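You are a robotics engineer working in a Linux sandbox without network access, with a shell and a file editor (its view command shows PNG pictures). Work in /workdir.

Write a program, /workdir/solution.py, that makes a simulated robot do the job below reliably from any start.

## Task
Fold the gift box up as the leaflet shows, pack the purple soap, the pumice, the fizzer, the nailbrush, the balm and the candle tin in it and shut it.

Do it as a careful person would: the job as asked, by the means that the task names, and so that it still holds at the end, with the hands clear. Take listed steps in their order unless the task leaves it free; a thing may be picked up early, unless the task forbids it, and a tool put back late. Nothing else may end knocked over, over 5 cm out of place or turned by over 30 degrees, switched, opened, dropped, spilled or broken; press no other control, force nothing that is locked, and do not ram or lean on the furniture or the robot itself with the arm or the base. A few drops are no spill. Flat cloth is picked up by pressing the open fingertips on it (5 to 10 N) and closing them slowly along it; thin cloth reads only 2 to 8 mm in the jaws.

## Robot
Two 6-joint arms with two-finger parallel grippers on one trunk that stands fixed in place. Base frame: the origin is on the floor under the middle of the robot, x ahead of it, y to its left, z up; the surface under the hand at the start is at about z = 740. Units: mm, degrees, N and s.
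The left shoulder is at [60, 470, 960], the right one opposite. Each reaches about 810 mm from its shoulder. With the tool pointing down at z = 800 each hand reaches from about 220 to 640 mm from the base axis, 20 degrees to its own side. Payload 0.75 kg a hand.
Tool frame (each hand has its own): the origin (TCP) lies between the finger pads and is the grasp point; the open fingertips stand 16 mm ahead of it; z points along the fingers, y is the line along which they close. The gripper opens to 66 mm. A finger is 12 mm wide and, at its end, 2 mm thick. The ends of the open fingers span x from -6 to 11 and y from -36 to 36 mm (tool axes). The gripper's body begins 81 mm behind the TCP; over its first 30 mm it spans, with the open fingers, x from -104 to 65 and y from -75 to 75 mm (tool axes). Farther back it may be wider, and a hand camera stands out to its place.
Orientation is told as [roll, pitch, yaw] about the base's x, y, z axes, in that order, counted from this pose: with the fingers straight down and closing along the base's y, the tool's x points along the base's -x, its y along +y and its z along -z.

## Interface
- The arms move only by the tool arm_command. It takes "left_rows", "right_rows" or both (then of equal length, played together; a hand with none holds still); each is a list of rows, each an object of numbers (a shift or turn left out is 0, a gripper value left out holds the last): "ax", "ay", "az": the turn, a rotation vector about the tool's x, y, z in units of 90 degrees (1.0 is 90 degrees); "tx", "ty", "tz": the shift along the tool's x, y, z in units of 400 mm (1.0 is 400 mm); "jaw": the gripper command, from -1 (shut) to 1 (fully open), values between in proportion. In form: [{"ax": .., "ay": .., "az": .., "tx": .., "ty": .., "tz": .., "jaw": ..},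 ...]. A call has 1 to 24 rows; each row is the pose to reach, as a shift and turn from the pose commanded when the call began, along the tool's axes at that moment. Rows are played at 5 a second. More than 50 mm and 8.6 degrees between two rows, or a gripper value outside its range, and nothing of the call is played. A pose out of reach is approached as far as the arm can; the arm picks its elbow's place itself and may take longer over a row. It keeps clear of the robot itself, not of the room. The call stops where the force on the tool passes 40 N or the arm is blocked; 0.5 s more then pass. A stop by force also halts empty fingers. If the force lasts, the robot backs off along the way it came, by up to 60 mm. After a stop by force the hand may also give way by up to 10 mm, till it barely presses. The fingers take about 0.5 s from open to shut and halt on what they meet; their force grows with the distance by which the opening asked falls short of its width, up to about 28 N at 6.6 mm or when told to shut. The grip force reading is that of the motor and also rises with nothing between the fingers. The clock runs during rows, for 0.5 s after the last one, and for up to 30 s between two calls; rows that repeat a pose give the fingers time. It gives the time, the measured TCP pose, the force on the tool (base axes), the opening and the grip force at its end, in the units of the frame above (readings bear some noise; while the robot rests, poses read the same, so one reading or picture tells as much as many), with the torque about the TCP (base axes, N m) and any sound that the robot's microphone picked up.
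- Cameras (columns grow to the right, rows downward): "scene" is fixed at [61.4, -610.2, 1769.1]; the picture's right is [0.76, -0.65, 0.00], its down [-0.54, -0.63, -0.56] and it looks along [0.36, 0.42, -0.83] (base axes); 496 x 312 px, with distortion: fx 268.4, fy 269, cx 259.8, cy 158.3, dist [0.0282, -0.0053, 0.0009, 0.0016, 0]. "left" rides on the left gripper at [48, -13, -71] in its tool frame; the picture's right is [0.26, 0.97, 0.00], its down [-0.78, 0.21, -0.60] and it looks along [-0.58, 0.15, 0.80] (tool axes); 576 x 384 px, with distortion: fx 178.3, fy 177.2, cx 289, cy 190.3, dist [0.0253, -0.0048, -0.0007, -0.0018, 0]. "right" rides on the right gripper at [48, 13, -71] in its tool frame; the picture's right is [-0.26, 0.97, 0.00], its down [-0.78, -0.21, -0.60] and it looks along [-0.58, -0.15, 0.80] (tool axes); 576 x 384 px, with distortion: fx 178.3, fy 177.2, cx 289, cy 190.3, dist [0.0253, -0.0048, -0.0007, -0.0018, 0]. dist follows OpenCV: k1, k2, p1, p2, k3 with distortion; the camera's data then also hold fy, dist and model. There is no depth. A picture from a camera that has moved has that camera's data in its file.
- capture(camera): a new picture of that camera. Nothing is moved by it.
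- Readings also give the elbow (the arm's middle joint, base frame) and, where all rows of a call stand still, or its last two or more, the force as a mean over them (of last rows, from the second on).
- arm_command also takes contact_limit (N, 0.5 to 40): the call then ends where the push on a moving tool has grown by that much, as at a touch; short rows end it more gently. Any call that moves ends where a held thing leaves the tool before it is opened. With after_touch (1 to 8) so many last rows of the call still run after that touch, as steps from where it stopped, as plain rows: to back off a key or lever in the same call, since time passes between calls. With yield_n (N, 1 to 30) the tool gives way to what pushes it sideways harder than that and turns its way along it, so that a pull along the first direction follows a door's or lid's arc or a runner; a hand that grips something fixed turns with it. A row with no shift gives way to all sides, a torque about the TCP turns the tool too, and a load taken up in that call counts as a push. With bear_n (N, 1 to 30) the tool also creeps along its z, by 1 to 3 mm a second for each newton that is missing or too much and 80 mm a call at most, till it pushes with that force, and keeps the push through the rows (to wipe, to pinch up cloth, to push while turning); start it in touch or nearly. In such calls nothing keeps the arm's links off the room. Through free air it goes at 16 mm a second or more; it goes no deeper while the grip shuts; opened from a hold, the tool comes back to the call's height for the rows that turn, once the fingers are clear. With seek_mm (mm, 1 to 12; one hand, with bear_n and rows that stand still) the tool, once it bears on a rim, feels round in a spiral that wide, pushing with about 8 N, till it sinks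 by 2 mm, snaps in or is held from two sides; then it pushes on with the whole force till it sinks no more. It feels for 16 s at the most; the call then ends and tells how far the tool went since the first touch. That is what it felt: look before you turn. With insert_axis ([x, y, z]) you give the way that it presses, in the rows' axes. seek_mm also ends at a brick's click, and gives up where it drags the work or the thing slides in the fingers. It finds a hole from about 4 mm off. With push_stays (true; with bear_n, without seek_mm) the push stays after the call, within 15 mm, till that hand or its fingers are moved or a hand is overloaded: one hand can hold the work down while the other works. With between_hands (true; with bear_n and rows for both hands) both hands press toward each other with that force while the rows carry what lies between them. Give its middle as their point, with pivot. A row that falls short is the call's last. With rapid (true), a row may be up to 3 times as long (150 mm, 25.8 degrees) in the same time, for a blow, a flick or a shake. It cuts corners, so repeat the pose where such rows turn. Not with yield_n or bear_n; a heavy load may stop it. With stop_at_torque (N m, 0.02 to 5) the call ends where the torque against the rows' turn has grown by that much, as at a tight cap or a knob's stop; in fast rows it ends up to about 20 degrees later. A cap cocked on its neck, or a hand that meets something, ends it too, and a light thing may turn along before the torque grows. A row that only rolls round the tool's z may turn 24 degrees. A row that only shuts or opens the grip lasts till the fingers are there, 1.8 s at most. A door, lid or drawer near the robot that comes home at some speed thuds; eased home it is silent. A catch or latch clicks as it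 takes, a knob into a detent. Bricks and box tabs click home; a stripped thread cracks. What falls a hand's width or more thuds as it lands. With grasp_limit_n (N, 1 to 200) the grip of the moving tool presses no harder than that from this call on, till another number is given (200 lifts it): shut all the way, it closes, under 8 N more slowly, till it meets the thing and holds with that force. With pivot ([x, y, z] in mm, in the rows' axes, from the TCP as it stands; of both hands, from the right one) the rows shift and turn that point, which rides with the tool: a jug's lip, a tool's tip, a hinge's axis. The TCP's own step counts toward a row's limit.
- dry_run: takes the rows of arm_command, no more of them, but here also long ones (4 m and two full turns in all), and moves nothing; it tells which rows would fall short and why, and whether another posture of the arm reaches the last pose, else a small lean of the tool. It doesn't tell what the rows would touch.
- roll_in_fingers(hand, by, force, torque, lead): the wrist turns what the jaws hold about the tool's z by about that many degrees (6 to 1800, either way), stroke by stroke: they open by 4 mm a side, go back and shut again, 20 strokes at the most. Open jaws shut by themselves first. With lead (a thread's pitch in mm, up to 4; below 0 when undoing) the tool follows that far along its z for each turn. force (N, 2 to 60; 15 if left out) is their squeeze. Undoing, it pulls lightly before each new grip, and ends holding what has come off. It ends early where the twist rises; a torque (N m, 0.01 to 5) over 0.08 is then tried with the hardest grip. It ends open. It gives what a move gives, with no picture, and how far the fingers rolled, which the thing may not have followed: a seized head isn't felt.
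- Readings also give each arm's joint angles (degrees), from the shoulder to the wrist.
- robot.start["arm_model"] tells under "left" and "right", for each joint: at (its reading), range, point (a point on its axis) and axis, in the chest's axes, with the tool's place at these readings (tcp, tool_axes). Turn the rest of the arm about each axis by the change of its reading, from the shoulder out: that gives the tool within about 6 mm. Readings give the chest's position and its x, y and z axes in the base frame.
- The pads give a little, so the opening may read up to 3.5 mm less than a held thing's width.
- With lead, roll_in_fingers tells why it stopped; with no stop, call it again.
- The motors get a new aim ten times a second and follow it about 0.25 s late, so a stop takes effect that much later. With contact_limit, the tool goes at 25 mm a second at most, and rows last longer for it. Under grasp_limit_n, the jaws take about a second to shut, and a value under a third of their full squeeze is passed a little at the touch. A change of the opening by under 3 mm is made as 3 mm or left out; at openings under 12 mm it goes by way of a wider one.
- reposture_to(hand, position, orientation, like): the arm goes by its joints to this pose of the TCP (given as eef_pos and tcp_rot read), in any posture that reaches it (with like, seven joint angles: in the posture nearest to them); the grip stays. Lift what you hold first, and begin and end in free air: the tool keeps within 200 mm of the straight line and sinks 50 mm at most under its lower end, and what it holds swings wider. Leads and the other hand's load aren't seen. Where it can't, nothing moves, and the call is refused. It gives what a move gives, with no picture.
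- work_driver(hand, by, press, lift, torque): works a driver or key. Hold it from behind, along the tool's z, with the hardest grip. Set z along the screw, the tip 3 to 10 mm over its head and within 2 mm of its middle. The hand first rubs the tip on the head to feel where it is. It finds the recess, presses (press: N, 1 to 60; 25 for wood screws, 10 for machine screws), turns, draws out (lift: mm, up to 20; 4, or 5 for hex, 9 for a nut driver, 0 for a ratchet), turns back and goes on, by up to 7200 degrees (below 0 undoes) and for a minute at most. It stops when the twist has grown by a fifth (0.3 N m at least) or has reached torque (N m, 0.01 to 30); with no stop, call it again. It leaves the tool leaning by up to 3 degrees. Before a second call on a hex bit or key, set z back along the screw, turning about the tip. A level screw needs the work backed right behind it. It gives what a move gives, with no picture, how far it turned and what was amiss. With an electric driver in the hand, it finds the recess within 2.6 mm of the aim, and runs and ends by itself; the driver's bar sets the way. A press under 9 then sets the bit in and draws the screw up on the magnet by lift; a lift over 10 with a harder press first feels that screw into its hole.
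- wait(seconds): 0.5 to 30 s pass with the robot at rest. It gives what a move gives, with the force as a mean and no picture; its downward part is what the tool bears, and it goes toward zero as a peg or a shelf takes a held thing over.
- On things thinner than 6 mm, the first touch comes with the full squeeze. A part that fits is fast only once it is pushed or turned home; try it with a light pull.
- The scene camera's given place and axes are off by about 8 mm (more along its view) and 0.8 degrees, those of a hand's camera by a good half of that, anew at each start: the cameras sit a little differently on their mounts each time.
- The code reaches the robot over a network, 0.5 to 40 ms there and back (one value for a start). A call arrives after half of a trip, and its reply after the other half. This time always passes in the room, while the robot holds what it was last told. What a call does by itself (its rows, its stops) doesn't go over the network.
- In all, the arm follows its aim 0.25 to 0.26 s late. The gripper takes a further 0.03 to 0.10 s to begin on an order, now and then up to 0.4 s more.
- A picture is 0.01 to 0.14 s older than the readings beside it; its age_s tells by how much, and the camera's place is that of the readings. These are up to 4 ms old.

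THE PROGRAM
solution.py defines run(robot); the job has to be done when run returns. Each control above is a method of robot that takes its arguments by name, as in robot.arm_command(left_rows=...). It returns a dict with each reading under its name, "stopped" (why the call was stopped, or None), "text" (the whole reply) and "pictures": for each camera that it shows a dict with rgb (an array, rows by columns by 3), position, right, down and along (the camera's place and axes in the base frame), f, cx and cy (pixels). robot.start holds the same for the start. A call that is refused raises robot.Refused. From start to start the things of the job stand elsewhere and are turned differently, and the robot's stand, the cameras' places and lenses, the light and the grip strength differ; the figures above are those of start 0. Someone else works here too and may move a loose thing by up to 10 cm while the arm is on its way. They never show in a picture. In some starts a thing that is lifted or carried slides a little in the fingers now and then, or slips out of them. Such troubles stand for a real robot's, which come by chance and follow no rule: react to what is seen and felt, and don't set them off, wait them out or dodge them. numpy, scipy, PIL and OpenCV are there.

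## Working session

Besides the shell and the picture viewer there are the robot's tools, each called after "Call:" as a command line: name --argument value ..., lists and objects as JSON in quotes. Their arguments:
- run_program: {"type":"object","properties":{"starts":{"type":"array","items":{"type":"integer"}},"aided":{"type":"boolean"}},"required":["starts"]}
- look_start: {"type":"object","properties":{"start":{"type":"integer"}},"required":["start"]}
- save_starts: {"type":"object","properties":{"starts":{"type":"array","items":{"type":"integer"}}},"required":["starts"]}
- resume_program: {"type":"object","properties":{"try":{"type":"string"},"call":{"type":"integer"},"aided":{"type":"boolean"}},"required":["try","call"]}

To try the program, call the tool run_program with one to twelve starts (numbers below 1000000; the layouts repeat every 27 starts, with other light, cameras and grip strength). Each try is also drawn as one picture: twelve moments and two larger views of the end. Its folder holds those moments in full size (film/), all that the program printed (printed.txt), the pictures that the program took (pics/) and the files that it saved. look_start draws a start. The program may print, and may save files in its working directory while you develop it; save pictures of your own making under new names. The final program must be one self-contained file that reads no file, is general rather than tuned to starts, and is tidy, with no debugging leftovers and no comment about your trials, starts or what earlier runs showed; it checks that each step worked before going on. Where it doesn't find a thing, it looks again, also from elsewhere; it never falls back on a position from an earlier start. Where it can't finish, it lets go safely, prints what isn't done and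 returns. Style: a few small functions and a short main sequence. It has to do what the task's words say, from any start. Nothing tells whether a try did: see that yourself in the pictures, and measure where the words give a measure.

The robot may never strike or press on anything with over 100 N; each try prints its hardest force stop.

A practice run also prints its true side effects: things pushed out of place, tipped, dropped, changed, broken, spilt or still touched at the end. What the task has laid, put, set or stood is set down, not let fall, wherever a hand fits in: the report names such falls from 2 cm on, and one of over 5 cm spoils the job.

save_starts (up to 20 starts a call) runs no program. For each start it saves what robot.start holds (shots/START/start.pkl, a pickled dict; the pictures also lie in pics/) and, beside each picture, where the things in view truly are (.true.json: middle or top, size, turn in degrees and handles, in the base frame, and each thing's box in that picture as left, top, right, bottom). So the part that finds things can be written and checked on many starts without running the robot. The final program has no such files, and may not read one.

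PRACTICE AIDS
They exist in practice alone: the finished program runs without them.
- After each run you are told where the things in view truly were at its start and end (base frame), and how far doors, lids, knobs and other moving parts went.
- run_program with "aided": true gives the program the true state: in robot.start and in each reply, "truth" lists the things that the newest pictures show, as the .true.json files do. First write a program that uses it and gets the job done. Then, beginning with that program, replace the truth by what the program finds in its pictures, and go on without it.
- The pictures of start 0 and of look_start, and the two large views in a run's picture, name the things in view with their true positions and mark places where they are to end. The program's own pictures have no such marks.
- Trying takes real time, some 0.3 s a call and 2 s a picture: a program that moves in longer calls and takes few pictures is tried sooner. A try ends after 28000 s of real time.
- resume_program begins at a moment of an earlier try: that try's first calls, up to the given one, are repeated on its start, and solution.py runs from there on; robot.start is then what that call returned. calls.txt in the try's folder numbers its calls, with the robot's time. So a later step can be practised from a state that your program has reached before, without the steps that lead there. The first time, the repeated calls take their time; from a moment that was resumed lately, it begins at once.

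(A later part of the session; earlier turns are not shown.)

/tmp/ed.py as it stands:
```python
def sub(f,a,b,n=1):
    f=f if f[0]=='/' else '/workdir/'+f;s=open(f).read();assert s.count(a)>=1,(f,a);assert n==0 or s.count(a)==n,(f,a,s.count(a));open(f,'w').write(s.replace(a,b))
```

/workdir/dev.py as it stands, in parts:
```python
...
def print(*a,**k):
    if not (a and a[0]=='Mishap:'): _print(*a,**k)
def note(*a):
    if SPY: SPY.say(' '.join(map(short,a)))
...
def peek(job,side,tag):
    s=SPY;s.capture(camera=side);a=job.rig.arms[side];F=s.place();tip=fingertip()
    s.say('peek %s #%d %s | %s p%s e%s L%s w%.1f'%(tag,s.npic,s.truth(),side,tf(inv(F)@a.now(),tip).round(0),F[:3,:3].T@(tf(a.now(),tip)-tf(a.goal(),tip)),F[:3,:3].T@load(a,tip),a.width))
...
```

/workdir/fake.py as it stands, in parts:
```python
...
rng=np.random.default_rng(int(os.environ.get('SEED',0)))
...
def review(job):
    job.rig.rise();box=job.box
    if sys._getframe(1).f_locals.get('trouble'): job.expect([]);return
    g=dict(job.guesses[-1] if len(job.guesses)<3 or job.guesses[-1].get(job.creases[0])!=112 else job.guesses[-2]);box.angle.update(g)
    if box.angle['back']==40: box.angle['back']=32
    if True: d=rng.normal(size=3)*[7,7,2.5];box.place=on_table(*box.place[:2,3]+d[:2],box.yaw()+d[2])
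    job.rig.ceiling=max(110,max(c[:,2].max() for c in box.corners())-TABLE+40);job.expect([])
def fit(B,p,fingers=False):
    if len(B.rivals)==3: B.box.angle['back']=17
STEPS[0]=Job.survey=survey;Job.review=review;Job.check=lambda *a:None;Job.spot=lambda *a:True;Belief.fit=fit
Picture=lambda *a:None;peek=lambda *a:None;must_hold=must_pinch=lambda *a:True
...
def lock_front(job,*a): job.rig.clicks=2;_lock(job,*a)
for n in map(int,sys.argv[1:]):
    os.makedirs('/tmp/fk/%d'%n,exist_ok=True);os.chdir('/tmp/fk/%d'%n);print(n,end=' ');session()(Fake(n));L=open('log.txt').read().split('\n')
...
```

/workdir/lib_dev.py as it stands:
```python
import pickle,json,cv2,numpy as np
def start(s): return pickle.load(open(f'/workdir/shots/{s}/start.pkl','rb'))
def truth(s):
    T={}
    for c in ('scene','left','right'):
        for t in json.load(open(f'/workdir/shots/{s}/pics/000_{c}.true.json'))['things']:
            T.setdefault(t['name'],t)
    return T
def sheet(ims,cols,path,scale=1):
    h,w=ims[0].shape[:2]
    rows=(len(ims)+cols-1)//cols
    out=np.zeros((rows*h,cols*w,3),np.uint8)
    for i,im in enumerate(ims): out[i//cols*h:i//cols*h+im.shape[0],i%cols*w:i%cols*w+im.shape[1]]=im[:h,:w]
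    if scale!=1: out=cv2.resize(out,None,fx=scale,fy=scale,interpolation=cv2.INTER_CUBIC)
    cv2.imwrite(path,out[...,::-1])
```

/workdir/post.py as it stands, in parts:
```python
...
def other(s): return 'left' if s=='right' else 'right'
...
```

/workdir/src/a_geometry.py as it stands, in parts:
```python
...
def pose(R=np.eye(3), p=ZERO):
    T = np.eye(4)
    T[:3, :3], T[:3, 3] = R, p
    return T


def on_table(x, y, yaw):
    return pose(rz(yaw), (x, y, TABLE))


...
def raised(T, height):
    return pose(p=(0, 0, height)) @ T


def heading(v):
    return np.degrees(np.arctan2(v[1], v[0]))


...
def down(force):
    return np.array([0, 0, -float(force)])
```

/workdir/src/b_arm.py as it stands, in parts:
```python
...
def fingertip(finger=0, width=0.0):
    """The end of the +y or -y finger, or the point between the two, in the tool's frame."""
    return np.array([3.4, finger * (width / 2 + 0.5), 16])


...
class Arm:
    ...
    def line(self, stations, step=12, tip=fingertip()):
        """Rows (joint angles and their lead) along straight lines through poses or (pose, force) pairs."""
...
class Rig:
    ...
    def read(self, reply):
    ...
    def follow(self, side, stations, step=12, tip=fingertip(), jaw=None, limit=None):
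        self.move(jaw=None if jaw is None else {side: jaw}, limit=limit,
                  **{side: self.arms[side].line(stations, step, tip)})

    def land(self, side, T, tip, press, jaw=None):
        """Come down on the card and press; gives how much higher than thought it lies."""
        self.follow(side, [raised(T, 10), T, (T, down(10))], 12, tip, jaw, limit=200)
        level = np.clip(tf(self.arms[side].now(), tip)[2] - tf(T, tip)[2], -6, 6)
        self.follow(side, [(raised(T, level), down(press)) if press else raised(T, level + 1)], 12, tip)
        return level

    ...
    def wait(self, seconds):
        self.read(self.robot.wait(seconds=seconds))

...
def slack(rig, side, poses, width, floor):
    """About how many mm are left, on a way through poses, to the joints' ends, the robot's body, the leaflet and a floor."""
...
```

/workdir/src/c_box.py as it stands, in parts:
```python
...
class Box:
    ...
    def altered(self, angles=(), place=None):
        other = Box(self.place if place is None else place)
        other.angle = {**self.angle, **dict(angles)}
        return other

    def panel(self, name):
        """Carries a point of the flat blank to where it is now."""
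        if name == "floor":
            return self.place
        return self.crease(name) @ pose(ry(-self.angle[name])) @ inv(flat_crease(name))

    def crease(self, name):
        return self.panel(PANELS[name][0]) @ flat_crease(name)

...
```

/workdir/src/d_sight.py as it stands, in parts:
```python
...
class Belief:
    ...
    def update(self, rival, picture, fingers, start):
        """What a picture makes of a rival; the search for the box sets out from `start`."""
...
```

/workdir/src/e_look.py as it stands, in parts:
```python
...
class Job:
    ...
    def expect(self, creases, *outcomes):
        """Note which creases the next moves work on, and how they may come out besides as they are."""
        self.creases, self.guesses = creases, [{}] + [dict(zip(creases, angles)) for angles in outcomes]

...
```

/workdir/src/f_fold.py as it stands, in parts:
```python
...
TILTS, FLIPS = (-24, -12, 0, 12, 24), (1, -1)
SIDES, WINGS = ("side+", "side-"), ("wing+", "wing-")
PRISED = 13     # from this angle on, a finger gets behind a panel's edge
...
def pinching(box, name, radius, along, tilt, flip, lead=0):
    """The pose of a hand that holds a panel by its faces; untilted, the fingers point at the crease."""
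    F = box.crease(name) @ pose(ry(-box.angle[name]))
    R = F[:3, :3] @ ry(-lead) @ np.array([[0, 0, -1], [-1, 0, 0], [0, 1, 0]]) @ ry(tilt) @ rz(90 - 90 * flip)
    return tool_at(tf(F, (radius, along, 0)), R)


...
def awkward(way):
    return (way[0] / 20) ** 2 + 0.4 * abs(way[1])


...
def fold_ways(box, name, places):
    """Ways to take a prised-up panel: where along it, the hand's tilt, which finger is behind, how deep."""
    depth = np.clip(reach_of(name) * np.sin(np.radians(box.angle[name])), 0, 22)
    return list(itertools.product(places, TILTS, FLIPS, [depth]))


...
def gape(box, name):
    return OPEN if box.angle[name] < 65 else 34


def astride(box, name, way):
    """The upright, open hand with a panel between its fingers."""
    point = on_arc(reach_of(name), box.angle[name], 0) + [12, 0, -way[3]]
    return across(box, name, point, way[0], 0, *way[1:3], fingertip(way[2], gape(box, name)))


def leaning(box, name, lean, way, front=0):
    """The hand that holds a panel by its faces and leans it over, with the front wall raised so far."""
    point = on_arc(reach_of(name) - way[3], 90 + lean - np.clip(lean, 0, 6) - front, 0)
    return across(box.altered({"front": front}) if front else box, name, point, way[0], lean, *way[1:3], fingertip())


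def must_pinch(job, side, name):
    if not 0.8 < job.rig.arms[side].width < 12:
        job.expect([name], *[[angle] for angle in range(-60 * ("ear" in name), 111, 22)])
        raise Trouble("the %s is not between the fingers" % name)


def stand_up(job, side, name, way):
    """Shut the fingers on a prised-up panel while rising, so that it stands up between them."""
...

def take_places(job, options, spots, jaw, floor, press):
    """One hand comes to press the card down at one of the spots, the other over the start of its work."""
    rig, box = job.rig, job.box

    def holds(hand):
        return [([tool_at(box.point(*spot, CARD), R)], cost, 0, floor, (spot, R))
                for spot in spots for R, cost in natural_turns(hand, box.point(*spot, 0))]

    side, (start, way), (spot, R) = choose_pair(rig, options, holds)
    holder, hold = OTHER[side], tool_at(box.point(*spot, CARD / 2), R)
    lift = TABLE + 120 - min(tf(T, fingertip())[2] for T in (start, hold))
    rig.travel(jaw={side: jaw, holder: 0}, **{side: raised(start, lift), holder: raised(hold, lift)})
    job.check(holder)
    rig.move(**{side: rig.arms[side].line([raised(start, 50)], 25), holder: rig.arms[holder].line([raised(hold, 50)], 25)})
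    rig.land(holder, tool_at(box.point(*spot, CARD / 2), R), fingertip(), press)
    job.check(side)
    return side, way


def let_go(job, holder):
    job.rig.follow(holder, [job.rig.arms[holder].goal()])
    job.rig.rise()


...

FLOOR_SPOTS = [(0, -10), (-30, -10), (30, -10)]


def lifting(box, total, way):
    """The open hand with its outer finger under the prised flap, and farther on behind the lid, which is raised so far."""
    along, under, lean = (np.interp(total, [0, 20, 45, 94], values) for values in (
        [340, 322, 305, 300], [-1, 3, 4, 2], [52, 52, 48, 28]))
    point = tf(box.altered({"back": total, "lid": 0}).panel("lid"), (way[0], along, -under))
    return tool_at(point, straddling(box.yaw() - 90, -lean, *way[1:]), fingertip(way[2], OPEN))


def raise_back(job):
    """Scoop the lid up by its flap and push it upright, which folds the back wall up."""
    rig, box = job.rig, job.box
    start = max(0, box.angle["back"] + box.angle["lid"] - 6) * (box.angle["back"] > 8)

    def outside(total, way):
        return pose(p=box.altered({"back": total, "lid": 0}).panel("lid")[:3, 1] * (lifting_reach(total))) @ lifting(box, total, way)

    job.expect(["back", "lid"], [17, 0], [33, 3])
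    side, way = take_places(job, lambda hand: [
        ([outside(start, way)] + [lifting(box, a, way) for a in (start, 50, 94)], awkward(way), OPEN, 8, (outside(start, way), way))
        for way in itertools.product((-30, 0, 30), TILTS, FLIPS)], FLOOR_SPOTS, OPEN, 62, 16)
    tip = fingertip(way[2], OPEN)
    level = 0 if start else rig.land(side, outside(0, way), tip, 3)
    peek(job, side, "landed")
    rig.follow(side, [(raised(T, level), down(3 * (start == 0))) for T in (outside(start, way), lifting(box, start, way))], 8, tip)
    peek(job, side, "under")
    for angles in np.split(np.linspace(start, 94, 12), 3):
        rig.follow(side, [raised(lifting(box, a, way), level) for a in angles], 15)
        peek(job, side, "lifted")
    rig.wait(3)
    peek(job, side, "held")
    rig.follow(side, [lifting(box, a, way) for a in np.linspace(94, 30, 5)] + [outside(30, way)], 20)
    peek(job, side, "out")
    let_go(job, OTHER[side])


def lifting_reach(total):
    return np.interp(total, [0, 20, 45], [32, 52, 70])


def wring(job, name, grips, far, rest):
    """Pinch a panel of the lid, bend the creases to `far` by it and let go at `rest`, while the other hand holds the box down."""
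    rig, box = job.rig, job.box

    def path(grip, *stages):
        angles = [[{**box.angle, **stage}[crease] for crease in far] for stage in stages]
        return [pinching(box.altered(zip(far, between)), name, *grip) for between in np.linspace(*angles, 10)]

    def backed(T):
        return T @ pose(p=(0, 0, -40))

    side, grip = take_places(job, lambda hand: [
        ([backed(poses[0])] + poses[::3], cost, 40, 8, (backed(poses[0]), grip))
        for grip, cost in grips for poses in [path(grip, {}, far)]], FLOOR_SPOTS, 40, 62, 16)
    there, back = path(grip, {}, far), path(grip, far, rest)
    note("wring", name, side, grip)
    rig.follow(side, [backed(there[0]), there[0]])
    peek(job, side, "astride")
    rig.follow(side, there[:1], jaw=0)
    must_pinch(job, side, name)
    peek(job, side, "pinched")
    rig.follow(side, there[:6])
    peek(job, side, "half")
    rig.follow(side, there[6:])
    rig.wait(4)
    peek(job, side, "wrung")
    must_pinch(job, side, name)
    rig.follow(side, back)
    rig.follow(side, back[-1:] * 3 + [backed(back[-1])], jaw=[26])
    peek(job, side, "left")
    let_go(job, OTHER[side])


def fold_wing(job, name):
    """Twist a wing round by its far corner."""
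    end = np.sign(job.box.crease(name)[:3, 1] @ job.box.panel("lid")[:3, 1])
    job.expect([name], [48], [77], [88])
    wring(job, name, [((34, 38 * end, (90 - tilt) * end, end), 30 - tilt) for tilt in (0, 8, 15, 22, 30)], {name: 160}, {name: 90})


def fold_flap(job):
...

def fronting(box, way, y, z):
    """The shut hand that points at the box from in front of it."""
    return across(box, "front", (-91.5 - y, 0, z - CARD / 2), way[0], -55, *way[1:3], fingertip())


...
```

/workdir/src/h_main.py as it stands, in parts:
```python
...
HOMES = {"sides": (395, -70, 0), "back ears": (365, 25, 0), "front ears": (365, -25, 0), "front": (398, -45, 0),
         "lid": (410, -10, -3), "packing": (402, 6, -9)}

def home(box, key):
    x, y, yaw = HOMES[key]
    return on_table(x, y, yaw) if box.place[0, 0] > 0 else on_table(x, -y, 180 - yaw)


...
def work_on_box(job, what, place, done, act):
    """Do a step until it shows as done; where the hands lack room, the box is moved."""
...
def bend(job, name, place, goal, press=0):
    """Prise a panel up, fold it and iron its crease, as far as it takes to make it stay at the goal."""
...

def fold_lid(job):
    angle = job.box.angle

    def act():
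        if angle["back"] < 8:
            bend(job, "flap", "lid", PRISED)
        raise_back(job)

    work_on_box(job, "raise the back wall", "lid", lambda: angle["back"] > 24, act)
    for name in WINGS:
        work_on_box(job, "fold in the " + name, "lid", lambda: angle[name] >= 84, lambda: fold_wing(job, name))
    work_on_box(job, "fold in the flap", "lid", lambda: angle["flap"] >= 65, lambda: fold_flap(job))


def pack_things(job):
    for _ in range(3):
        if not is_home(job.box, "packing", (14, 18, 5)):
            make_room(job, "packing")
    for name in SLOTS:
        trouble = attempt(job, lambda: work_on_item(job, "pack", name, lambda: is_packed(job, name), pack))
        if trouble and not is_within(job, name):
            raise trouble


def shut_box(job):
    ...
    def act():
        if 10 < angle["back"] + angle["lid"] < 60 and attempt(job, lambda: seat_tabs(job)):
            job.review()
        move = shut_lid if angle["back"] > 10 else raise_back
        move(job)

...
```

```bash
cd /workdir && python3 - <<'E'
s=open('src/f_fold.py').read()
a=s.index('FLOOR_SPOTS = ');b=s.index('def fronting(')
new='''def wring(job, name, grips, far, rest):
    """Pinch a panel of the lid, bend the creases to `far` by it and let go at `rest`, while the other hand holds the box down.

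    Where the panel is only prised off the table, the lower finger slides in under it.
    """
    rig, box = job.rig, job.box
    low = box.angle["back"] < 12 and box.angle[name] < 45
    start = {name: 45} if low else {}

    def path(grip, *stages):
        ends = [[{**box.angle, **stage}[crease] for crease in far] for stage in stages]
        return [pinching(box.altered(zip(far, angles)), name, *grip) for angles in np.linspace(*ends, 10)]

    def backed(T):
        return T @ pose(p=(0, 0, -40))

    def entry(T):
        return pose(p=28 * box.crease(name)[:3, 0]) @ T if low else backed(T)

    side, grip = take_places(job, lambda hand: [
        ([entry(poses[0])] + poses[::3], cost, 40, 4, (entry(poses[0]), grip))
        for grip, cost in grips for poses in [path(grip, start, far)]], [(0, -10), (-30, -10), (30, -10)], 40, 62, 16)
    there, back = path(grip, start, far), path(grip, far, rest)
    lower = fingertip(-np.sign(there[0][2, 1]), 40)
    level = rig.land(side, entry(there[0]), lower, 0) + 1 if low else 0
    note("wring", name, side, grip, level)
    rig.follow(side, [raised(T, level) for T in (entry(there[0]), there[0])], 8)
    peek(job, side, "astride")
    rig.follow(side, [raised(there[0], level)], jaw=0)
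    must_pinch(job, side, name)
    rig.follow(side, [raised(T, level) for T in there])
    rig.wait(4)
    peek(job, side, "wrung")
    must_pinch(job, side, name)
    rig.follow(side, [raised(T, level) for T in back])
    rig.follow(side, back[-1:] * 3, jaw=[30])
    rig.follow(side, [backed(back[-1])], 20)
    let_go(job, OTHER[side])


def toward_flap(box, name):
    """Which way along a wing's crease the flap lies."""
    return np.sign(box.crease(name)[:3, 1] @ box.panel("lid")[:3, 1])


def raise_back(job, wing):
    """Stand the back wall and the lid upright by one of the wings."""
    end = toward_flap(job.box, wing)
    grips = [((20, -28 * end, tilt * end, flip), 0) for tilt in (25, 35, 45) for flip in FLIPS]
    job.expect(["back", "lid", wing], [20, 5, 25], [40, 3, 25])
    wring(job, wing, grips, {"back": 88, "lid": -4, wing: 15}, {"back": 42, "lid": 0, wing: max(25, job.box.angle[wing])})


def fold_wing(job, name):
    """Twist a wing round by its far corner."""
    end = toward_flap(job.box, name)
    grips = [((34, 38 * end, (90 - splay) * end, end), 30 - splay) for splay in (0, 8, 15, 22, 30)]
    job.expect([name, "back", "lid"], *[[angle, job.box.angle["back"], job.box.angle["lid"]] for angle in (48, 77, 88)])
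    wring(job, name, grips, {name: 160}, {name: 90})


def fold_flap(job):
    """Take the flap by its edge and lean it far over the lid, which dips meanwhile."""
    grips = [((24, *way), awkward(way)) for way in itertools.product((-25, 0, 25), (-10, 0, 10), FLIPS)]
    job.expect(["flap", "back", "lid"], [48, 35, 0], [77, 35, 0])
    wring(job, "flap", grips, {"back": 22, "lid": -18, "flap": 142}, {"back": 33, "lid": 0, "flap": 80})


'''
open('src/f_fold.py','w').write(s[:a]+new+s[b:])
s=open('src/h_main.py').read()
a=s.index('def fold_lid(job):');b=s.index('def pack_things(')
new='''def fold_lid(job):
    angle = job.box.angle
    handle = min(WINGS, key=lambda name: job.box.crease(name)[0, 3])

    def act():
        if angle["back"] < 12:
            bend(job, handle, "lid", PRISED)
        raise_back(job, handle)

    work_on_box(job, "raise the back wall", "lid", lambda: angle["back"] + angle["lid"] > 24, act)
    for name in WINGS:
        work_on_box(job, "fold in the " + name, "lid", lambda: angle[name] >= 84, lambda: fold_wing(job, name))
    work_on_box(job, "fold in the flap", "lid", lambda: angle["flap"] >= 65, lambda: fold_flap(job))


'''
s=s[:a]+new+s[b:]
s=s.replace('''        move = shut_lid if angle["back"] > 10 else raise_back
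''','''        move = shut_lid if angle["back"] + angle["lid"] > 10 else fold_lid
''')
open('src/h_main.py','w').write(s)
E
cat > /tmp/rch.py <<'E'
import os,sys;os.makedirs('/tmp/fk',exist_ok=True);os.chdir('/tmp/fk');sys.path.insert(0,'/workdir')
exec(open('/workdir/dev.py').read())
from lib_dev import start
class R: pass
r=R();r.start=dict(start(0));job=Job(r);rig=job.rig;box=job.box
box.angle.update({'side+':89,'side-':89,'front':89,'rim':88,'inner':92})
for P in ((385,-45,0),(395,-45,0),(410,-10,-3),(400,5,-9),(390,10,0)):
  box.place=on_table(*P);print('place',P)
  name='wing-';end=toward_flap(box,name)
  for w0 in (45,90):
    o=[]
    for fl in FLIPS:
      for tilt in (25,35,45,55):
        Ts=[pinching(box.altered(dict(zip(('back','lid',name),a))),name,20,-28*end,tilt*end,fl) for a in np.linspace((0,0,w0),(88,-4,15),4)]
        E=pose(p=28*box.crease(name)[:3,0])@Ts[0]
        o.append((round(slack(rig,'left',[E,Ts[0]],40,4)),round(slack(rig,'left',[E]+Ts,40,4))))
    print(' ',w0,end,o[:4],o[4:])
  T=pinching(box.altered({name:45}),name,20,-28*end,35*end,1);print('  tip z',[tf(T,fingertip(f,40))[2]-TABLE for f in FLIPS],T[2,1])
  for back in (36,46):
    for name in WINGS:
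      end=toward_flap(box,name);o=[]
      for tau in (0,8,15,22,30):
          Ts=[pinching(box.altered({name:a,'back':back}),name,34,38*end,(90-tau)*end,end) for a in (0,40,80,120,160)]
          o.append(round(slack(rig,'left',[Ts[0]@pose(p=(0,0,-40))]+Ts,40,8)))
      print(' ',back,name,o,end='')
    print()
E
python3 /tmp/rch.py
```

```text
place (385, -45, 0)
  45 -1.0 [(-55, -55), (-55, -55), (-49, -49), (-41, -41)] [(-55, -55), (-52, -52), (-45, -45), (-37, -37)]
  90 -1.0 [(19, -27), (19, 1), (19, 9), (2, -5)] [(19, 7), (19, 19), (17, 7), (-11, -11)]
  tip z [np.float64(30.137824638055122), np.float64(1.1464466094066665)] 0.7071067811865476
  36 wing+ [30, 30, 30, 19, 1]  36 wing- [30, 30, 30, 9, -1]
  46 wing+ [8, -2, -11, -22, -8]  46 wing- [30, 30, 18, 0, -85]
place (395, -45, 0)
  45 -1.0 [(-48, -48), (-45, -45), (-39, -39), (-31, -31)] [(-46, -46), (-42, -42), (-35, -35), (-27, -27)]
  90 -1.0 [(23, -27), (29, 1), (29, 9), (7, -3)] [(22, 10), (29, 25), (17, 7), (-11, -11)]
  tip z [np.float64(30.137824638055122), np.float64(1.1464466094066665)] 0.7071067811865476
  36 wing+ [30, 30, 28, 14, -6]  36 wing- [30, 30, 30, 11, -14]
  46 wing+ [6, -5, -14, -22, -14]  46 wing- [30, 30, 20, 3, -77]
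place (410, -10, -3)
  45 -1.0 [(-20, -20), (-24, -24), (-9, -9), (-16, -16)] [(-18, -18), (-19, -19), (-9, -9), (-25, -25)]
  90 -1.0 [(30, -23), (30, 1), (30, 6), (15, 11)] [(30, 18), (30, 24), (17, 5), (-11, -11)]
  tip z [np.float64(30.137824638055122), np.float64(1.1464466094066665)] 0.7071067811865476
  36 wing+ [30, 30, 21, 2, -14]  36 wing- [30, 30, 30, 30, 8]
  46 wing+ [11, -2, -15, -14, -23]  46 wing- [30, 30, 30, 25, -11]
place (400, 5, -9)
  45 -1.0 [(-20, -20), (3, -135), (-6, -6), (-16, -16)] [(-22, -22), (0, -136), (-9, -9), (-25, -25)]
  90 -1.0 [(30, -23), (30, 1), (30, 10), (15, 15)] [(30, 19), (30, 17), (17, 11), (-11, -11)]
  tip z [np.float64(30.137824638055122), np.float64(1.1464466094066665)] 0.7071067811865476
  36 wing+ [30, 28, 6, -16, -47]  36 wing- [30, 30, 30, 30, 29]
  46 wing+ [13, -3, -23, -21, -52]  46 wing- [30, 30, 30, 30, 23]
place (390, 10, 0)
  45 -1.0 [(-53, -53), (-50, -50), (-44, -44), (-36, -36)] [(-51, -51), (-47, -47), (-40, -40), (-32, -32)]
  90 -1.0 [(24, -27), (24, 1), (24, 1), (-7, -7)] [(24, 7), (24, 24), (17, -1), (-11, -11)]
  tip z [np.float64(30.137824638055122), np.float64(1.1464466094066665)] 0.7071067811865476
  36 wing+ [30, 30, 30, 29, 12]  36 wing- [30, 30, 30, 22, -1]
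  46 wing+ [24, 12, 3, -7, -24]  46 wing- [30, 30, 30, 20, -2]
```

```bash
cd /workdir && python3 - <<'E'
exec(open('/tmp/ed.py').read())
sub('/tmp/rch.py','for w0 in (45,90):','for w0,name in ((65,"wing-"),(72,"wing-"),(65,"wing+"),(90,"wing+")):\n    end=toward_flap(box,name)')
sub('/tmp/rch.py',"E=pose(p=28*","E=pose(p=14*")
sub('/tmp/rch.py',"name,20,-28*end,tilt*end,fl","name,18,-28*end,tilt*end,fl")
sub('/tmp/rch.py',"[E,Ts[0]],40,4)),round(slack(rig,'left',[E]+Ts,40,4","[E,Ts[0]],66,4)),round(slack(rig,'left',[E]+Ts,66,4")
sub('/tmp/rch.py',"((385,-45,0),(395,-45,0),(410,-10,-3),(400,5,-9),(390,10,0))","((385,-45,0),(395,-45,0),(405,10,0),(395,20,0),(395,20,4),(395,50,0))")
sub('/tmp/rch.py',"  T=pinching(box.altered({name:45})","  #")
E
python3 /tmp/rch.py
```

```text
place (385, -45, 0)
  65 -1.0 [(-14, -14), (-13, -13), (-13, -13), (-8, -8)] [(-13, -13), (-13, -13), (-11, -11), (-22, -22)]
  72 -1.0 [(-2, -2), (-2, -2), (-2, -2), (2, -5)] [(-2, -2), (-2, -2), (0, 0), (-20, -20)]
  65 1.0 [(30, -24), (30, -78), (4, -48), (-22, -22)] [(30, -29), (30, -2), (17, -54), (1, -21)]
  90 1.0 [(30, -103), (30, -76), (15, -46), (-13, -13)] [(30, -108), (30, -81), (30, -52), (13, -19)]
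  36 wing+ [30, 30, 30, 19, 1]  36 wing- [30, 30, 30, 9, -1]
  46 wing+ [8, -2, -11, -22, -8]  46 wing- [30, 30, 18, 0, -85]
place (395, -45, 0)
  65 -1.0 [(-6, -6), (-6, -6), (-3, -3), (1, -18)] [(-7, -7), (-5, -5), (-1, -1), (-22, -22)]
  72 -1.0 [(-3, -3), (6, -32), (8, -46), (4, -5)] [(-1, -1), (7, -34), (7, -49), (-20, -20)]
  65 1.0 [(26, -33), (30, -6), (4, -56), (-22, -22)] [(25, -38), (30, -11), (17, -62), (1, -29)]
  90 1.0 [(30, -111), (30, -84), (15, -54), (-13, -13)] [(30, -3), (30, -90), (30, -60), (13, -27)]
  36 wing+ [30, 30, 28, 14, -6]  36 wing- [30, 30, 30, 11, -14]
  46 wing+ [6, -5, -14, -22, -14]  46 wing- [30, 30, 20, 3, -77]
place (405, 10, 0)
  65 -1.0 [(-8, -8), (4, -69), (7, -103), (1, -33)] [(-2, -2), (5, -70), (4, -108), (-22, -22)]
  72 -1.0 [(3, -27), (12, -32), (18, -68), (4, -19)] [(8, -28), (17, -33), (7, -77), (-20, -20)]
  65 1.0 [(30, -18), (30, -68), (4, -38), (-22, -22)] [(30, -22), (30, -73), (17, -44), (1, -12)]
  90 1.0 [(30, -89), (30, -64), (15, -35), (-13, -13)] [(30, -94), (30, -69), (30, -40), (13, -9)]
  36 wing+ [30, 30, 30, 22, 1]  36 wing- [30, 30, 30, 25, 2]
  46 wing+ [20, 8, -2, -14, -11]  46 wing- [30, 30, 30, 22, -31]
place (395, 20, 0)
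  65 -1.0 [(-9, -9), (-6, -6), (-3, -3), (1, -36)] [(-7, -7), (-5, -5), (-1, -1), (-22, -22)]
  72 -1.0 [(6, -32), (6, -36), (8, -76), (4, -17)] [(6, -33), (7, -38), (7, -84), (-20, -20)]
  65 1.0 [(30, -5), (30, -54), (4, -25), (-22, -22)] [(30, -9), (30, -59), (17, -31), (1, -69)]
  90 1.0 [(30, -76), (30, -50), (15, -21), (-13, -13)] [(30, -80), (30, -55), (30, -27), (13, -69)]
  36 wing+ [30, 30, 30, 29, 11]  36 wing- [30, 30, 30, 25, 3]
  46 wing+ [25, 13, 4, -7, -24]  46 wing- [30, 30, 30, 22, -30]
place (395, 20, 4)
  65 -1.0 [(-19, -19), (-19, -19), (-20, -20), (-18, -18)] [(-18, -18), (-20, -20), (-20, -20), (-22, -22)]
  72 -1.0 [(-8, -8), (-8, -8), (-8, -8), (-8, -8)] [(-8, -8), (-8, -8), (-8, -8), (-20, -20)]
  65 1.0 [(30, -64), (30, -37), (4, -7), (-22, -22)] [(30, -68), (30, -42), (17, -13), (1, -56)]
  90 1.0 [(30, -61), (30, -34), (15, -5), (-13, -13)] [(30, -65), (30, -39), (30, -10), (13, -56)]
  36 wing+ [30, 30, 30, 30, 25]  36 wing- [30, 27, 14, 7, -3]
  46 wing+ [27, 16, 7, -1, -13]  46 wing- [30, 30, 25, 8, -6]
place (395, 50, 0)
  65 -1.0 [(-6, -6), (-6, -6), (-3, -3), (1, -27)] [(-7, -7), (-5, -5), (-1, -1), (-22, -22)]
  72 -1.0 [(6, -32), (6, -38), (8, -100), (4, -18)] [(6, -32), (7, -40), (7, -110), (-20, -20)]
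  65 1.0 [(30, -66), (30, -41), (4, -13), (-22, -22)] [(30, -70), (30, -46), (17, -18), (1, -54)]
  90 1.0 [(30, -61), (30, -36), (15, -8), (-13, -13)] [(30, -65), (30, -40), (30, -13), (13, -54)]
  36 wing+ [30, 30, 30, 30, 18]  36 wing- [30, 30, 30, 25, 7]
  46 wing+ [30, 21, 11, 1, -15]  46 wing- [30, 30, 30, 28, -2]
```

```bash
cd /workdir && python3 - <<'E'
s=open('src/f_fold.py').read()
a=s.index('def wring(');b=s.index('def fronting(')
new='''FLOOR_SPOTS = [(0, -10), (-30, -10), (30, -10)]


def backed(T):
    return T @ pose(p=(0, 0, -40))


def bending(box, name, T, start, end):
    """The poses of a hand that holds a panel at T, while creases go from one set of angles to another."""
    grip = inv(box.panel(name)) @ T
    ends = [[{**box.angle, **stage}[crease] for crease in end] for stage in (start, end)]
    return [box.altered(zip(end, angles)).panel(name) @ grip for angles in np.linspace(*ends, 10)]


def wring(job, side, name, there, back):
    """Lead a pinched panel along one path, hold it there for the creases to set, and let go at the end of the other."""
    rig = job.rig
    rig.follow(side, there)
    rig.wait(4)
    peek(job, side, "wrung")
    must_pinch(job, side, name)
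    rig.follow(side, back)
    rig.follow(side, back[-1:] * 3, jaw=[30])
    rig.follow(side, [backed(back[-1])], 20)
    let_go(job, OTHER[side])


def toward_flap(box, name):
    """Which way along a wing's crease the flap lies."""
    return np.sign(box.crease(name)[:3, 1] @ box.panel("lid")[:3, 1])


def raise_back(job, wing):
    """Stand the back wall and the lid upright, with a wing for a handle, while the other hand holds the box down."""
    box = job.box
    far, rest = {"back": 88, "lid": -4, wing: 15}, {"back": 42, "lid": 0, wing: max(40, box.angle[wing])}
    ways = [(-28 * toward_flap(box, wing), tilt, flip, fold_ways(box, wing, [0])[0][3]) for tilt in (-35, -26, 26, 35) for flip in FLIPS]

    def path(way, start, end):
        return bending(box.altered({wing: 90}), wing, leaning(box, wing, 0, way), start, end)

    job.expect(["back", "lid", wing], [0, 0, 45], [20, 3, 40], [40, 3, 40])
    side, way = take_places(job, lambda hand: [
        ([astride(box, wing, way)] + path(way, {}, far)[::3], 0, OPEN, 4, (astride(box, wing, way), way)) for way in ways],
        FLOOR_SPOTS, gape(box, wing), 62, 16)
    note("raise", side, way)
    level = stand_up(job, side, wing, way)
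    wring(job, side, wing, *[[raised(T, level) for T in path(way, *stages)] for stages in (({}, far), (far, rest))])


def fold_in(job, name, grips, far, rest):
    """Pinch a panel of the raised lid and overbend it, while the other hand holds the box down."""
    rig, box = job.rig, job.box
    side, grip = take_places(job, lambda hand: [
        ([backed(T)] + bending(box, name, T, {}, far)[::3], cost, 44, 8, (backed(T), grip))
        for grip, cost in grips for T in [pinching(box, name, *grip)]], FLOOR_SPOTS, 44, 62, 16)
    T = pinching(box, name, *grip)
    note("fold in", name, side, grip)
    rig.follow(side, [backed(T), T])
    rig.follow(side, [T], jaw=0)
    peek(job, side, "pinched")
    must_pinch(job, side, name)
    wring(job, side, name, bending(box, name, T, {}, far), bending(box, name, T, far, rest))


def fold_wing(job, name):
    """Twist a wing round by its far corner."""
    end, slope = toward_flap(job.box, name), [job.box.angle["back"], job.box.angle["lid"]]
    grips = [((34, 38 * end, (90 - splay) * end, end), 30 - splay) for splay in (0, 8, 15, 22, 30)]
    job.expect([name, "back", "lid"], [48, *slope], [77, *slope], [88, *slope])
    fold_in(job, name, grips, {name: 160}, {name: 90})


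def fold_flap(job):
    """Take the flap by its edge and lean it far over the lid, which dips meanwhile."""
    grips = [((24, *way), awkward(way)) for way in itertools.product((-25, 0, 25), (-10, 0, 10), FLIPS)]
    job.expect(["flap", "back", "lid"], [48, 35, 0], [77, 35, 0])
    fold_in(job, "flap", grips, {"back": 22, "lid": -18, "flap": 142}, {"back": 33, "lid": 0, "flap": 80})


'''
open('src/f_fold.py','w').write(s[:a]+new+s[b:])
exec(open('/tmp/ed.py').read())
sub('src/h_main.py','"lid": (410, -10, -3)','"lid": (398, 10, 0)')
sub('fake.py',"    if box.angle['back']==40: box.angle['back']=32\n","")
sub('fake.py',"    if len(B.rivals)==3: B.box.angle['back']=17\n","    pass\n")
E
time python3 fake.py 0 3 5 14 2>&1 | cut -c1-200; awk '/== raise the back/{p=1} /== pack/{p=0} p' /tmp/fk/0/log.txt | cut -c1-150
```

```text
0 FAILED at raise the back wall : Trouble('could not raise the back wall') t=1029 cpu=24
   carries: ['fold in the back ear+', 'roll the front wall', 'er wing- left (0,0,1) level -0.0 lean 48 w 53.5 drift -8.1 trim 0.0', 'nd wing- left (28,-35,1,14) level -0.0 w 0.0', 'nd wing- left (28,-
3 FAILED at raise the back wall : Trouble('could not raise the back wall') t=1107 cpu=36
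   carries: ['fold in the back ear+', 'roll the front wall', 'nd wing- left (28,-35,1,14) level -0.0 w 0.0', 'nd wing- left (28,-35,1,14) level -0.0 w 0.0', 'nd wing- left (28,-35,1,14) level -0.0 w 0
5 FAILED at raise the back wall : Trouble('could not raise the back wall') t=1095 cpu=42
   carries: ['fold in the back ear+', 'fold in the front ear+', 'nd wing- left (28,-35,1,14) level -0.0 w 0.0', 'nd wing- left (28,-35,1,14) level -0.0 w 0.0', 'nd wing- left (28,-35,1,14) level -0.0 
14 FAILED at raise the back wall : Trouble('could not raise the back wall') t=1105 cpu=41
   carries: ['fold in the back ear+', 'roll the front wall', 'nd wing- left (28,-35,1,14) level -0.0 w 0.0', 'nd wing- left (28,-35,1,14) level -0.0 w 0.0', 'nd wing- left (28,-35,1,14) level -0.0 w 0
 289  603 == raise the back wall | box (418,-48,4) front=89 rim=88 inner=92 s+=90 be+=89 fe+=89 s-=90 be-=89 fe-=89
 289  603 == fold up the wing- | box (418,-48,4) front=89 rim=88 inner=92 s+=90 be+=89 fe+=89 s-=90 be-=89 fe-=89
 289  603 score ((30,left))
 299  623 lever wing- left (0,0,1) level -0.0 lean 48 w 53.5 drift -8.1 trim 0.0
 304  633 no room the two hands find no room
 306  636 score ((28,left),(30,right))
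 311  646 stand side- right (0,0,1,22) level 0.0 w 0.0
 315  653 == raise the back wall | box (411,19,1) front=89 rim=88 inner=92 s+=90 be+=89 fe+=89 s-=90 w-=19 be-=89 fe-=89
 315  653 left gap 21 room 25 23
 319  662 raise left (28,-35,1,14)
 323  670 stand wing- left (28,-35,1,14) level -0.0 w 0.0
 326  684 no room out of the left arm's reach
 331  691 score ((30,left),(30,right))
 337  706 stand side- left (0,0,1,22) level 0.0 w 0.0
 341  711 == raise the back wall | box (390,10,2) front=89 rim=88 inner=92 s+=90 be+=89 fe+=89 s-=90 w-=19 be-=89 fe-=89
 341  711 left gap inf room 23 23
 346  723 raise left (28,-35,1,14)
 350  732 stand wing- left (28,-35,1,14) level -0.0 w 0.0
 353  745 no room out of the left arm's reach
 358  753 score ((30,left),(30,right))
 365  768 stand side- left (0,0,1,22) level 0.0 w 0.0
 369  774 == raise the back wall | box (389,13,1) front=89 rim=88 inner=92 s+=90 be+=89 fe+=89 s-=90 w-=19 be-=89 fe-=89
 369  774 left gap inf room 23 23
 374  786 raise left (28,-35,1,14)
 378  794 stand wing- left (28,-35,1,14) level -0.0 w 0.0
 381  808 no room out of the left arm's reach
 386  815 score ((30,left),(30,right))
 393  830 stand side- left (0,0,1,22) level 0.0 w 0.0
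 397  836 == raise the back wall | box (403,2,-2) front=89 rim=88 inner=92 s+=90 be+=89 fe+=89 s-=90 w-=19 be-=89 fe-=89
 397  836 left gap inf room 25 23
 402  848 raise left (28,-35,1,14)
 406  857 stand wing- left (28,-35,1,14) level -0.0 w 0.0
 409  870 no room out of the left arm's reach
 414  878 score ((30,left),(30,right))
 421  893 stand side- left (0,0,1,22) level 0.0 w 0.0
 425  898 == raise the back wall | box (395,2,4) front=89 rim=88 inner=92 s+=90 be+=89 fe+=89 s-=90 w-=19 be-=89 fe-=89
 425  898 left gap inf room 14 23
 430  911 raise left (28,-35,1,14)
 434  919 stand wing- left (28,-35,1,14) level -0.0 w 0.0
 437  933 no room out of the left arm's reach
 442  940 score ((30,left),(30,right))
 449  955 stand side- left (0,0,1,22) level 0.0 w 0.0
 453  961 == raise the back wall | box (395,12,-1) front=89 rim=88 inner=92 s+=90 be+=89 fe+=89 s-=90 w-=19 be-=89 fe-=89
 453  961 left gap inf room 25 21
 458  973 raise left (28,-35,1,14)
 462  982 stand wing- left (28,-35,1,14) level -0.0 w 0.0
 465  995 no room out of the left arm's reach
 470 1003 score ((30,left),(30,right))
 477 1017 stand side- left (0,0,1,22) level 0.0 w 0.0
 481 1024 Traceback (most recent call last):
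  File "<string>", line 107, in run
  File "/workdir/src/h_main.py", line 126, in fold_lid
    work_on_box(job, "raise the back wall", "lid", lambda: angle["back"] + angle["lid"] > 24, act)
    ~~~~~~~~~~~^^^^^^^^^^^^^^^^^^^^^^^^^^^^^^^^^^^^^^^^^^^^^^^^^^^^^^^^^^^^^^^^^^^^^^^^^^^^^^^^^^^
  File "/workdir/src/h_main.py", line 52, in work_on_box
    raise Trouble("could not " + what)
Trouble: could not raise the back wall

real	2m23.305s
user	2m23.215s
sys	0m0.125s
```

```bash
cd /workdir && python3 - <<'E'
exec(open('/tmp/ed.py').read())
sub('src/f_fold.py','''{"back": 42, "lid": 0, wing: max(40, box.angle[wing])}''','''{"back": 42, "lid": 0, wing: 55}''')
sub('src/f_fold.py','''        ([astride(box, wing, way)] + path(way, {}, far)[::3], 0, OPEN, 4, (astride(box, wing, way), way)) for way in ways],
        FLOOR_SPOTS, gape(box, wing), 62, 16)''','''        ([astride(box, wing, way), *path(way, {}, far)[::3], backed(path(way, far, rest)[-1])], 0, OPEN, 4, (astride(box, wing, way), way))
        for way in ways], FLOOR_SPOTS, gape(box, wing), 62, 16)''')
sub('fake.py',"for n in map(int,sys.argv[1:]):","""def ready(job):
    d=rng.normal(size=3)*[5,5,1.5];T=home(job.box,'front');job.box.place=on_table(*T[:2,3]+d[:2],heading(T[:3,0])+d[2])
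    job.box.angle.update({k:89 for k in PANELS if 'side' in k or 'ear' in k or k in('front','rim','inner')})
if os.environ.get('LID'): STEPS[:]=[survey,ready,fold_lid]
for n in map(int,sys.argv[1:]):""")
E
nproc; time LID=1 python3 fake.py 0 3 2>&1 | cut -c1-200; awk '/== raise the back/{p=1} /== pack/{p=0} p' /tmp/fk/0/log.txt | cut -c1-150 | head -30
```

```text
2
0 FAILED at fold in the wing+ : Trouble('could not fold in the wing+') t=261 cpu=7
   carries: ['t gap inf room 20 23', 't gap inf room 26 23', 't gap inf room 25 23', 't gap inf room 24 23', 't gap inf room 24 23', 't gap inf room 21 23', 't gap inf room 20 23'] parked 0
3 FAILED at fold in the wing+ : Trouble('could not fold in the wing+') t=263 cpu=7
   carries: ['t gap inf room 27 23', 't gap inf room 23 23', 't gap inf room 23 23', 't gap inf room 22 23', 't gap inf room 23 23', 't gap inf room 28 23', 't gap inf room 28 23'] parked 0
  25   41 == raise the back wall | box (399,-46,1) front=89 rim=89 inner=89 s+=89 be+=89 fe+=89 s-=89 be-=89 fe-=89
  25   41 == fold up the wing- | box (399,-46,1) front=89 rim=89 inner=89 s+=89 be+=89 fe+=89 s-=89 be-=89 fe-=89
  25   41 score ((30,left))
  35   64 lever wing- left (0,0,1) level -0.0 lean 48 w 53.5 drift -8.2 trim 0.0
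  40   73 left gap inf room 25 23
  44   82 raise left (28,-35,1,14)
  48   90 stand wing- left (28,-35,1,14) level -0.0 w 0.0
  56  113 == fold in the wing+ | box (408,-43,0) front=89 rim=89 inner=89 back=40 lid=3 s+=89 be+=89 fe+=89 s-=89 w-=40 be-=89 fe-=89
  56  113 left gap inf room 20 23
  57  115 no room out of the left arm's reach
  58  116 free right out of the right arm's reach
  59  118 free right out of the right arm's reach
  61  121 score ((28,left),(30,right))
  68  135 stand side- right (0,0,1,22) level 0.0 w 0.0
  72  143 == fold in the wing+ | box (389,6,0) front=89 rim=89 inner=89 back=40 lid=3 s+=89 be+=89 fe+=89 s-=89 w-=40 be-=89 fe-=89
  72  143 left gap inf room 26 23
  72  143 no room out of the left arm's reach
  73  144 free right out of the right arm's reach
  74  146 free right out of the right arm's reach
  76  148 score ((30,left),(30,right))
  83  161 stand side- left (0,0,1,22) level 0.0 w 0.0
  87  167 == fold in the wing+ | box (382,8,-3) front=89 rim=89 inner=89 back=40 lid=3 s+=89 be+=89 fe+=89 s-=89 w-=40 be-=89 fe-=89
  87  167 left gap inf room 25 23
  87  167 no room out of the left arm's reach
  89  170 score ((30,left),(30,right))
  95  179 stand side- left (0,0,1,22) level 0.0 w 0.0
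  99  185 == fold in the wing+ | box (393,6,-1) front=89 rim=89 inner=89 back=40 lid=3 s+=89 be+=89 fe+=89 s-=89 w-=40 be-=89 fe-=89
  99  185 left gap inf room 24 23
  99  185 no room out of the left arm's reach
 101  188 score ((30,left),(30,right))
real	0m14.603s
user	0m14.711s
sys	0m0.076s
```

```bash
cd /workdir && python3 - <<'E'
exec(open('/tmp/ed.py').read())
f='src/f_fold.py'
sub(f,'def take_places(job, options, spots, jaw, floor, press):','def take_places(job, options, spots, jaw, floor, press, clear=raised):')
sub(f,'**{side: raised(start, lift), holder: raised(hold, lift)})','**{side: clear(start, lift), holder: raised(hold, lift)})')
sub(f,'{side: rig.arms[side].line([raised(start, 50)], 25), holder','{side: rig.arms[side].line([clear(start, 50)], 25), holder')
sub(f,'''def backed(T):
    return T @ pose(p=(0, 0, -40))


''','')
sub('src/a_geometry.py','def heading(v):','''def backed(T, distance):
    return T @ pose(p=(0, 0, -distance))


def heading(v):''')
sub(f,'''    rig.follow(side, [backed(back[-1])], 20)
''','''    rig.follow(side, [backed(back[-1], clearance)], 20)
''')
sub(f,'def wring(job, side, name, there, back):','def wring(job, side, name, there, back, clearance):')
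sub(f,'backed(path(way, far, rest)[-1])]','backed(path(way, far, rest)[-1], 40)]')
sub(f,'for stages in (({}, far), (far, rest))])','for stages in (({}, far), (far, rest))], 40)')
sub(f,'''        ([backed(T)] + bending(box, name, T, {}, far)[::3], cost, 44, 8, (backed(T), grip))
        for grip, cost in grips for T in [pinching(box, name, *grip)]], FLOOR_SPOTS, 44, 62, 16)''','''        ([backed(T, 120), *bending(box, name, T, {}, far)[::3], backed(bending(box, name, T, far, rest)[-1], 110)], cost, 44, 8, (T, grip))
        for grip, cost in grips for T in [pinching(box, name, *grip)]], FLOOR_SPOTS, 44, 62, 16, backed)''')
sub(f,'rig.follow(side, [backed(T), T])','rig.follow(side, [backed(T, 35), T])')
sub(f,'bending(box, name, T, far, rest))\n','bending(box, name, T, far, rest), 110)\n')
sub('/tmp/rch.py',"for w0,name in (","for w0,name in [] and (")
sub('/tmp/rch.py',"[Ts[0]@pose(p=(0,0,-40))]+Ts,40,8)))","[backed(Ts[0],120)]+Ts+[backed(Ts[2],110)],44,8)))")
sub('/tmp/rch.py',"for back in (36,46)","for back in (30,36,43)")
E
python3 /tmp/rch.py; LID=1 python3 fake.py 0 3 2>&1 | cut -c1-200; awk '/== raise the back/{p=1} /== pack/{p=0} p' /tmp/fk/0/log.txt | cut -c1-150 | head -30
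```

```text
place (385, -45, 0)
  30 wing+ [30, 30, 30, 26, -3]  30 wing- [27, 17, 8, 2, -20]
  36 wing+ [30, 30, 23, 4, -7]  36 wing- [30, 30, 30, 9, 0]
  43 wing+ [19, 6, -7, -22, -17]  43 wing- [30, 30, 20, 7, -40]
place (395, -45, 0)
  30 wing+ [30, 30, 30, 19, -13]  30 wing- [30, 25, 15, 8, -15]
  36 wing+ [30, 30, 18, -3, -17]  36 wing- [30, 30, 30, 11, -14]
  43 wing+ [16, 3, -11, -15, -27]  43 wing- [30, 30, 22, 9, -2]
place (405, 10, 0)
  30 wing+ [30, 30, 30, 14, -25]  30 wing- [30, 30, 22, 14, 0]
  36 wing+ [30, 30, 23, -2, -27]  36 wing- [30, 30, 30, 25, 2]
  43 wing+ [27, 12, -3, -19, -33]  43 wing- [30, 30, 30, 19, -16]
place (395, 20, 0)
  30 wing+ [30, 30, 30, 23, -16]  30 wing- [30, 25, 15, 8, -1]
  36 wing+ [30, 30, 29, 8, -17]  36 wing- [30, 30, 30, 25, 3]
  43 wing+ [30, 18, 4, -17, -23]  43 wing- [30, 30, 30, 20, -15]
place (395, 20, 4)
  30 wing+ [30, 30, 30, 30, 13]  30 wing- [17, 12, 7, 2, -20]
  36 wing+ [30, 30, 30, 24, -1]  36 wing- [30, 27, 14, 7, -9]
  43 wing+ [30, 22, 11, -3, -18]  43 wing- [30, 30, 25, 10, -23]
place (395, 50, 0)
  30 wing+ [30, 30, 30, 18, -20]  30 wing- [30, 25, 15, 8, 2]
  36 wing+ [30, 30, 30, 12, -20]  36 wing- [30, 30, 30, 25, 12]
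  43 wing+ [30, 24, 10, -11, -23]  43 wing- [30, 30, 30, 29, 12]
0 DONE t=241 cpu=3
   carries: [] parked 0
3 DONE t=241 cpu=3
   carries: [] parked 0
  25   41 == raise the back wall | box (399,-46,1) front=89 rim=89 inner=89 s+=89 be+=89 fe+=89 s-=89 be-=89 fe-=89
  25   41 == fold up the wing- | box (399,-46,1) front=89 rim=89 inner=89 s+=89 be+=89 fe+=89 s-=89 be-=89 fe-=89
  25   41 score ((30,left))
  35   64 lever wing- left (0,0,1) level -0.0 lean 48 w 53.5 drift -8.2 trim 0.0
  40   73 left gap inf room 25 23
  44   82 raise left (28,-35,1,14)
  48   90 stand wing- left (28,-35,1,14) level -0.0 w 0.0
  56  113 == fold in the wing+ | box (408,-43,0) front=89 rim=89 inner=89 back=40 lid=3 s+=89 be+=89 fe+=89 s-=89 w-=40 be-=89 fe-=89
  56  113 left gap inf room 15 23
  64  132 fold in wing+ left (34,38,90,1)
  74  160 == fold in the wing- | box (400,-47,0) front=89 rim=89 inner=89 back=40 lid=3 s+=89 w+=88 be+=89 fe+=89 s-=89 w-=40 be-=89 fe-=89
  74  160 left gap inf room 22 23
  79  168 fold in wing- left (34,-38,-75,-1)
  89  195 == fold in the flap | box (383,-49,-3) front=89 rim=89 inner=89 back=40 lid=3 s+=89 w+=88 be+=89 fe+=89 s-=89 w-=88 be-=89 fe-=89
  89  195 left gap 29 room 26 23
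  95  209 fold in flap left (24,0,0,-1)
 106  234 free right out of the right arm's reach
 107  235 free right out of the right arm's reach
```

Call:
resume_program --try "092_start410" --call 463 --aided true

```text
start 410: the program ran to its end; ended at 1009 s after 111 calls; force stops 0; side effects: none; picture: runs/099_start410/film.png
truly, at the start (base frame, mm): gift box middle [377.0, -16.0, 741.0], turned 29.0 degrees; purple soap middle [510.0, 285.0, 750.0], turned 171.0 degrees; gift box inside top [376.0, -14.0, 743.0], turned 29.0 degrees; pumice middle [414.0, 361.0, 750.0], turned 137.0 degrees; fizzer middle [418.0, -518.0, 749.0], turned -70.0 degrees; nailbrush middle [401.0, -311.0, 751.0], turned 23.0 degrees; balm middle [616.0, 198.0, 749.0], turned 84.0 degrees; candle tin middle [506.0, -274.0, 749.0], turned 169.0 degrees; gift box back wall middle [321.0, 87.0, 741.0], turned to -0.0 degrees (shut 90.0, open 0.0); gift box left front ear middle [335.0, -173.0, 741.0], turned to -0.0 degrees (shut 90.0, open 0.0); gift box lid middle [267.0, 185.0, 741.0], turned to -0.0 degrees (shut 90.0, open 0.0); gift box right back ear middle [419.0, 141.0, 741.0], turned to 0.0 degrees (shut 90.0, open 0.0); gift box wall top middle [447.0, -144.0, 741.0], turned to -0.0 degrees (shut 90.0, open 0.0); gift box inner wall middle [461.0, -169.0, 741.0], turned to -0.0 degrees (shut 90.0, open 0.0); gift box right lid wing middle [354.0, 237.0, 741.0], turned to 0.0 degrees (shut 90.0, open 0.0); gift box front wall middle [433.0, -118.0, 741.0], turned to -0.0 degrees (shut 90.0, open 0.0)
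truly, at the end (base frame, mm): gift box middle [388.0, -51.0, 741.0], turned -3.0 degrees; purple soap middle [486.0, 486.0, 750.0], turned -163.0 degrees; gift box inside top [388.0, -50.0, 743.0], turned -3.0 degrees; pumice middle [345.0, 508.0, 750.0], turned 168.0 degrees; nailbrush middle [269.0, -493.0, 751.0], turned -9.0 degrees; balm middle [631.0, 483.0, 749.0], turned 112.0 degrees; candle tin middle [552.0, -499.0, 749.0], turned 143.0 degrees; gift box wall top middle [384.0, -140.0, 793.0], turned to 85.6 degrees (shut 90.0, open 0.0); gift box right side middle [475.0, -56.0, 767.0], turned to 89.0 degrees (shut 90.0, open 0.0); gift box inner wall middle [384.0, -136.0, 768.0], turned to 93.5 degrees (shut 90.0, open 0.0); gift box right front ear middle [441.0, -143.0, 768.0], turned to 89.6 degrees (shut 90.0, open 0.0); gift box front wall middle [383.0, -143.0, 767.0], turned to 89.5 degrees (shut 90.0, open 0.0); gift box right back ear middle [451.0, 34.0, 767.0], turned to 88.9 degrees (shut 90.0, open 0.0); gift box left side middle [301.0, -47.0, 767.0], turned to 89.0 degrees (shut 90.0, open 0.0); gift box lid flap middle [405.0, 257.0, 816.0], turned to 79.3 degrees (shut 90.0, open 0.0); gift box left back ear middle [335.0, 41.0, 767.0], turned to 88.9 degrees (shut 90.0, open 0.0)
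truly, parts that move: gift box back wall turns from 90 (shut) to 0 (open) degrees: -0 at the start, -0.1 to 81.8 on the way, 14.6 at the end; gift box left front ear turns from 90 (shut) to 0 (open) degrees: -0 at the start, -0 to 89.6 on the way, 89.6 at the end; gift box lid turns from 90 (shut) to 0 (open) degrees: -0 at the start, -6.6 to 2.9 on the way, -1.2 at the end; gift box right back ear turns from 90 (shut) to 0 (open) degrees: 0 at the start, 0 to 89 on the way, 88.9 at the end; gift box wall top turns from 90 (shut) to 0 (open) degrees: -0 at the start, -0 to 86 on the way, 85.6 at the end; gift box inner wall turns from 90 (shut) to 0 (open) degrees: -0 at the start, -0 to 93.5 on the way, 93.5 at the end; gift box right lid wing turns from 90 (shut) to 0 (open) degrees: 0 at the start, 0 to 148.4 on the way, 86.5 at the end; gift box front wall turns from 90 (shut) to 0 (open) degrees: -0 at the start, -0 to 89.5 on the way, 89.5 at the end
DONE t=1009 cpu=5
```

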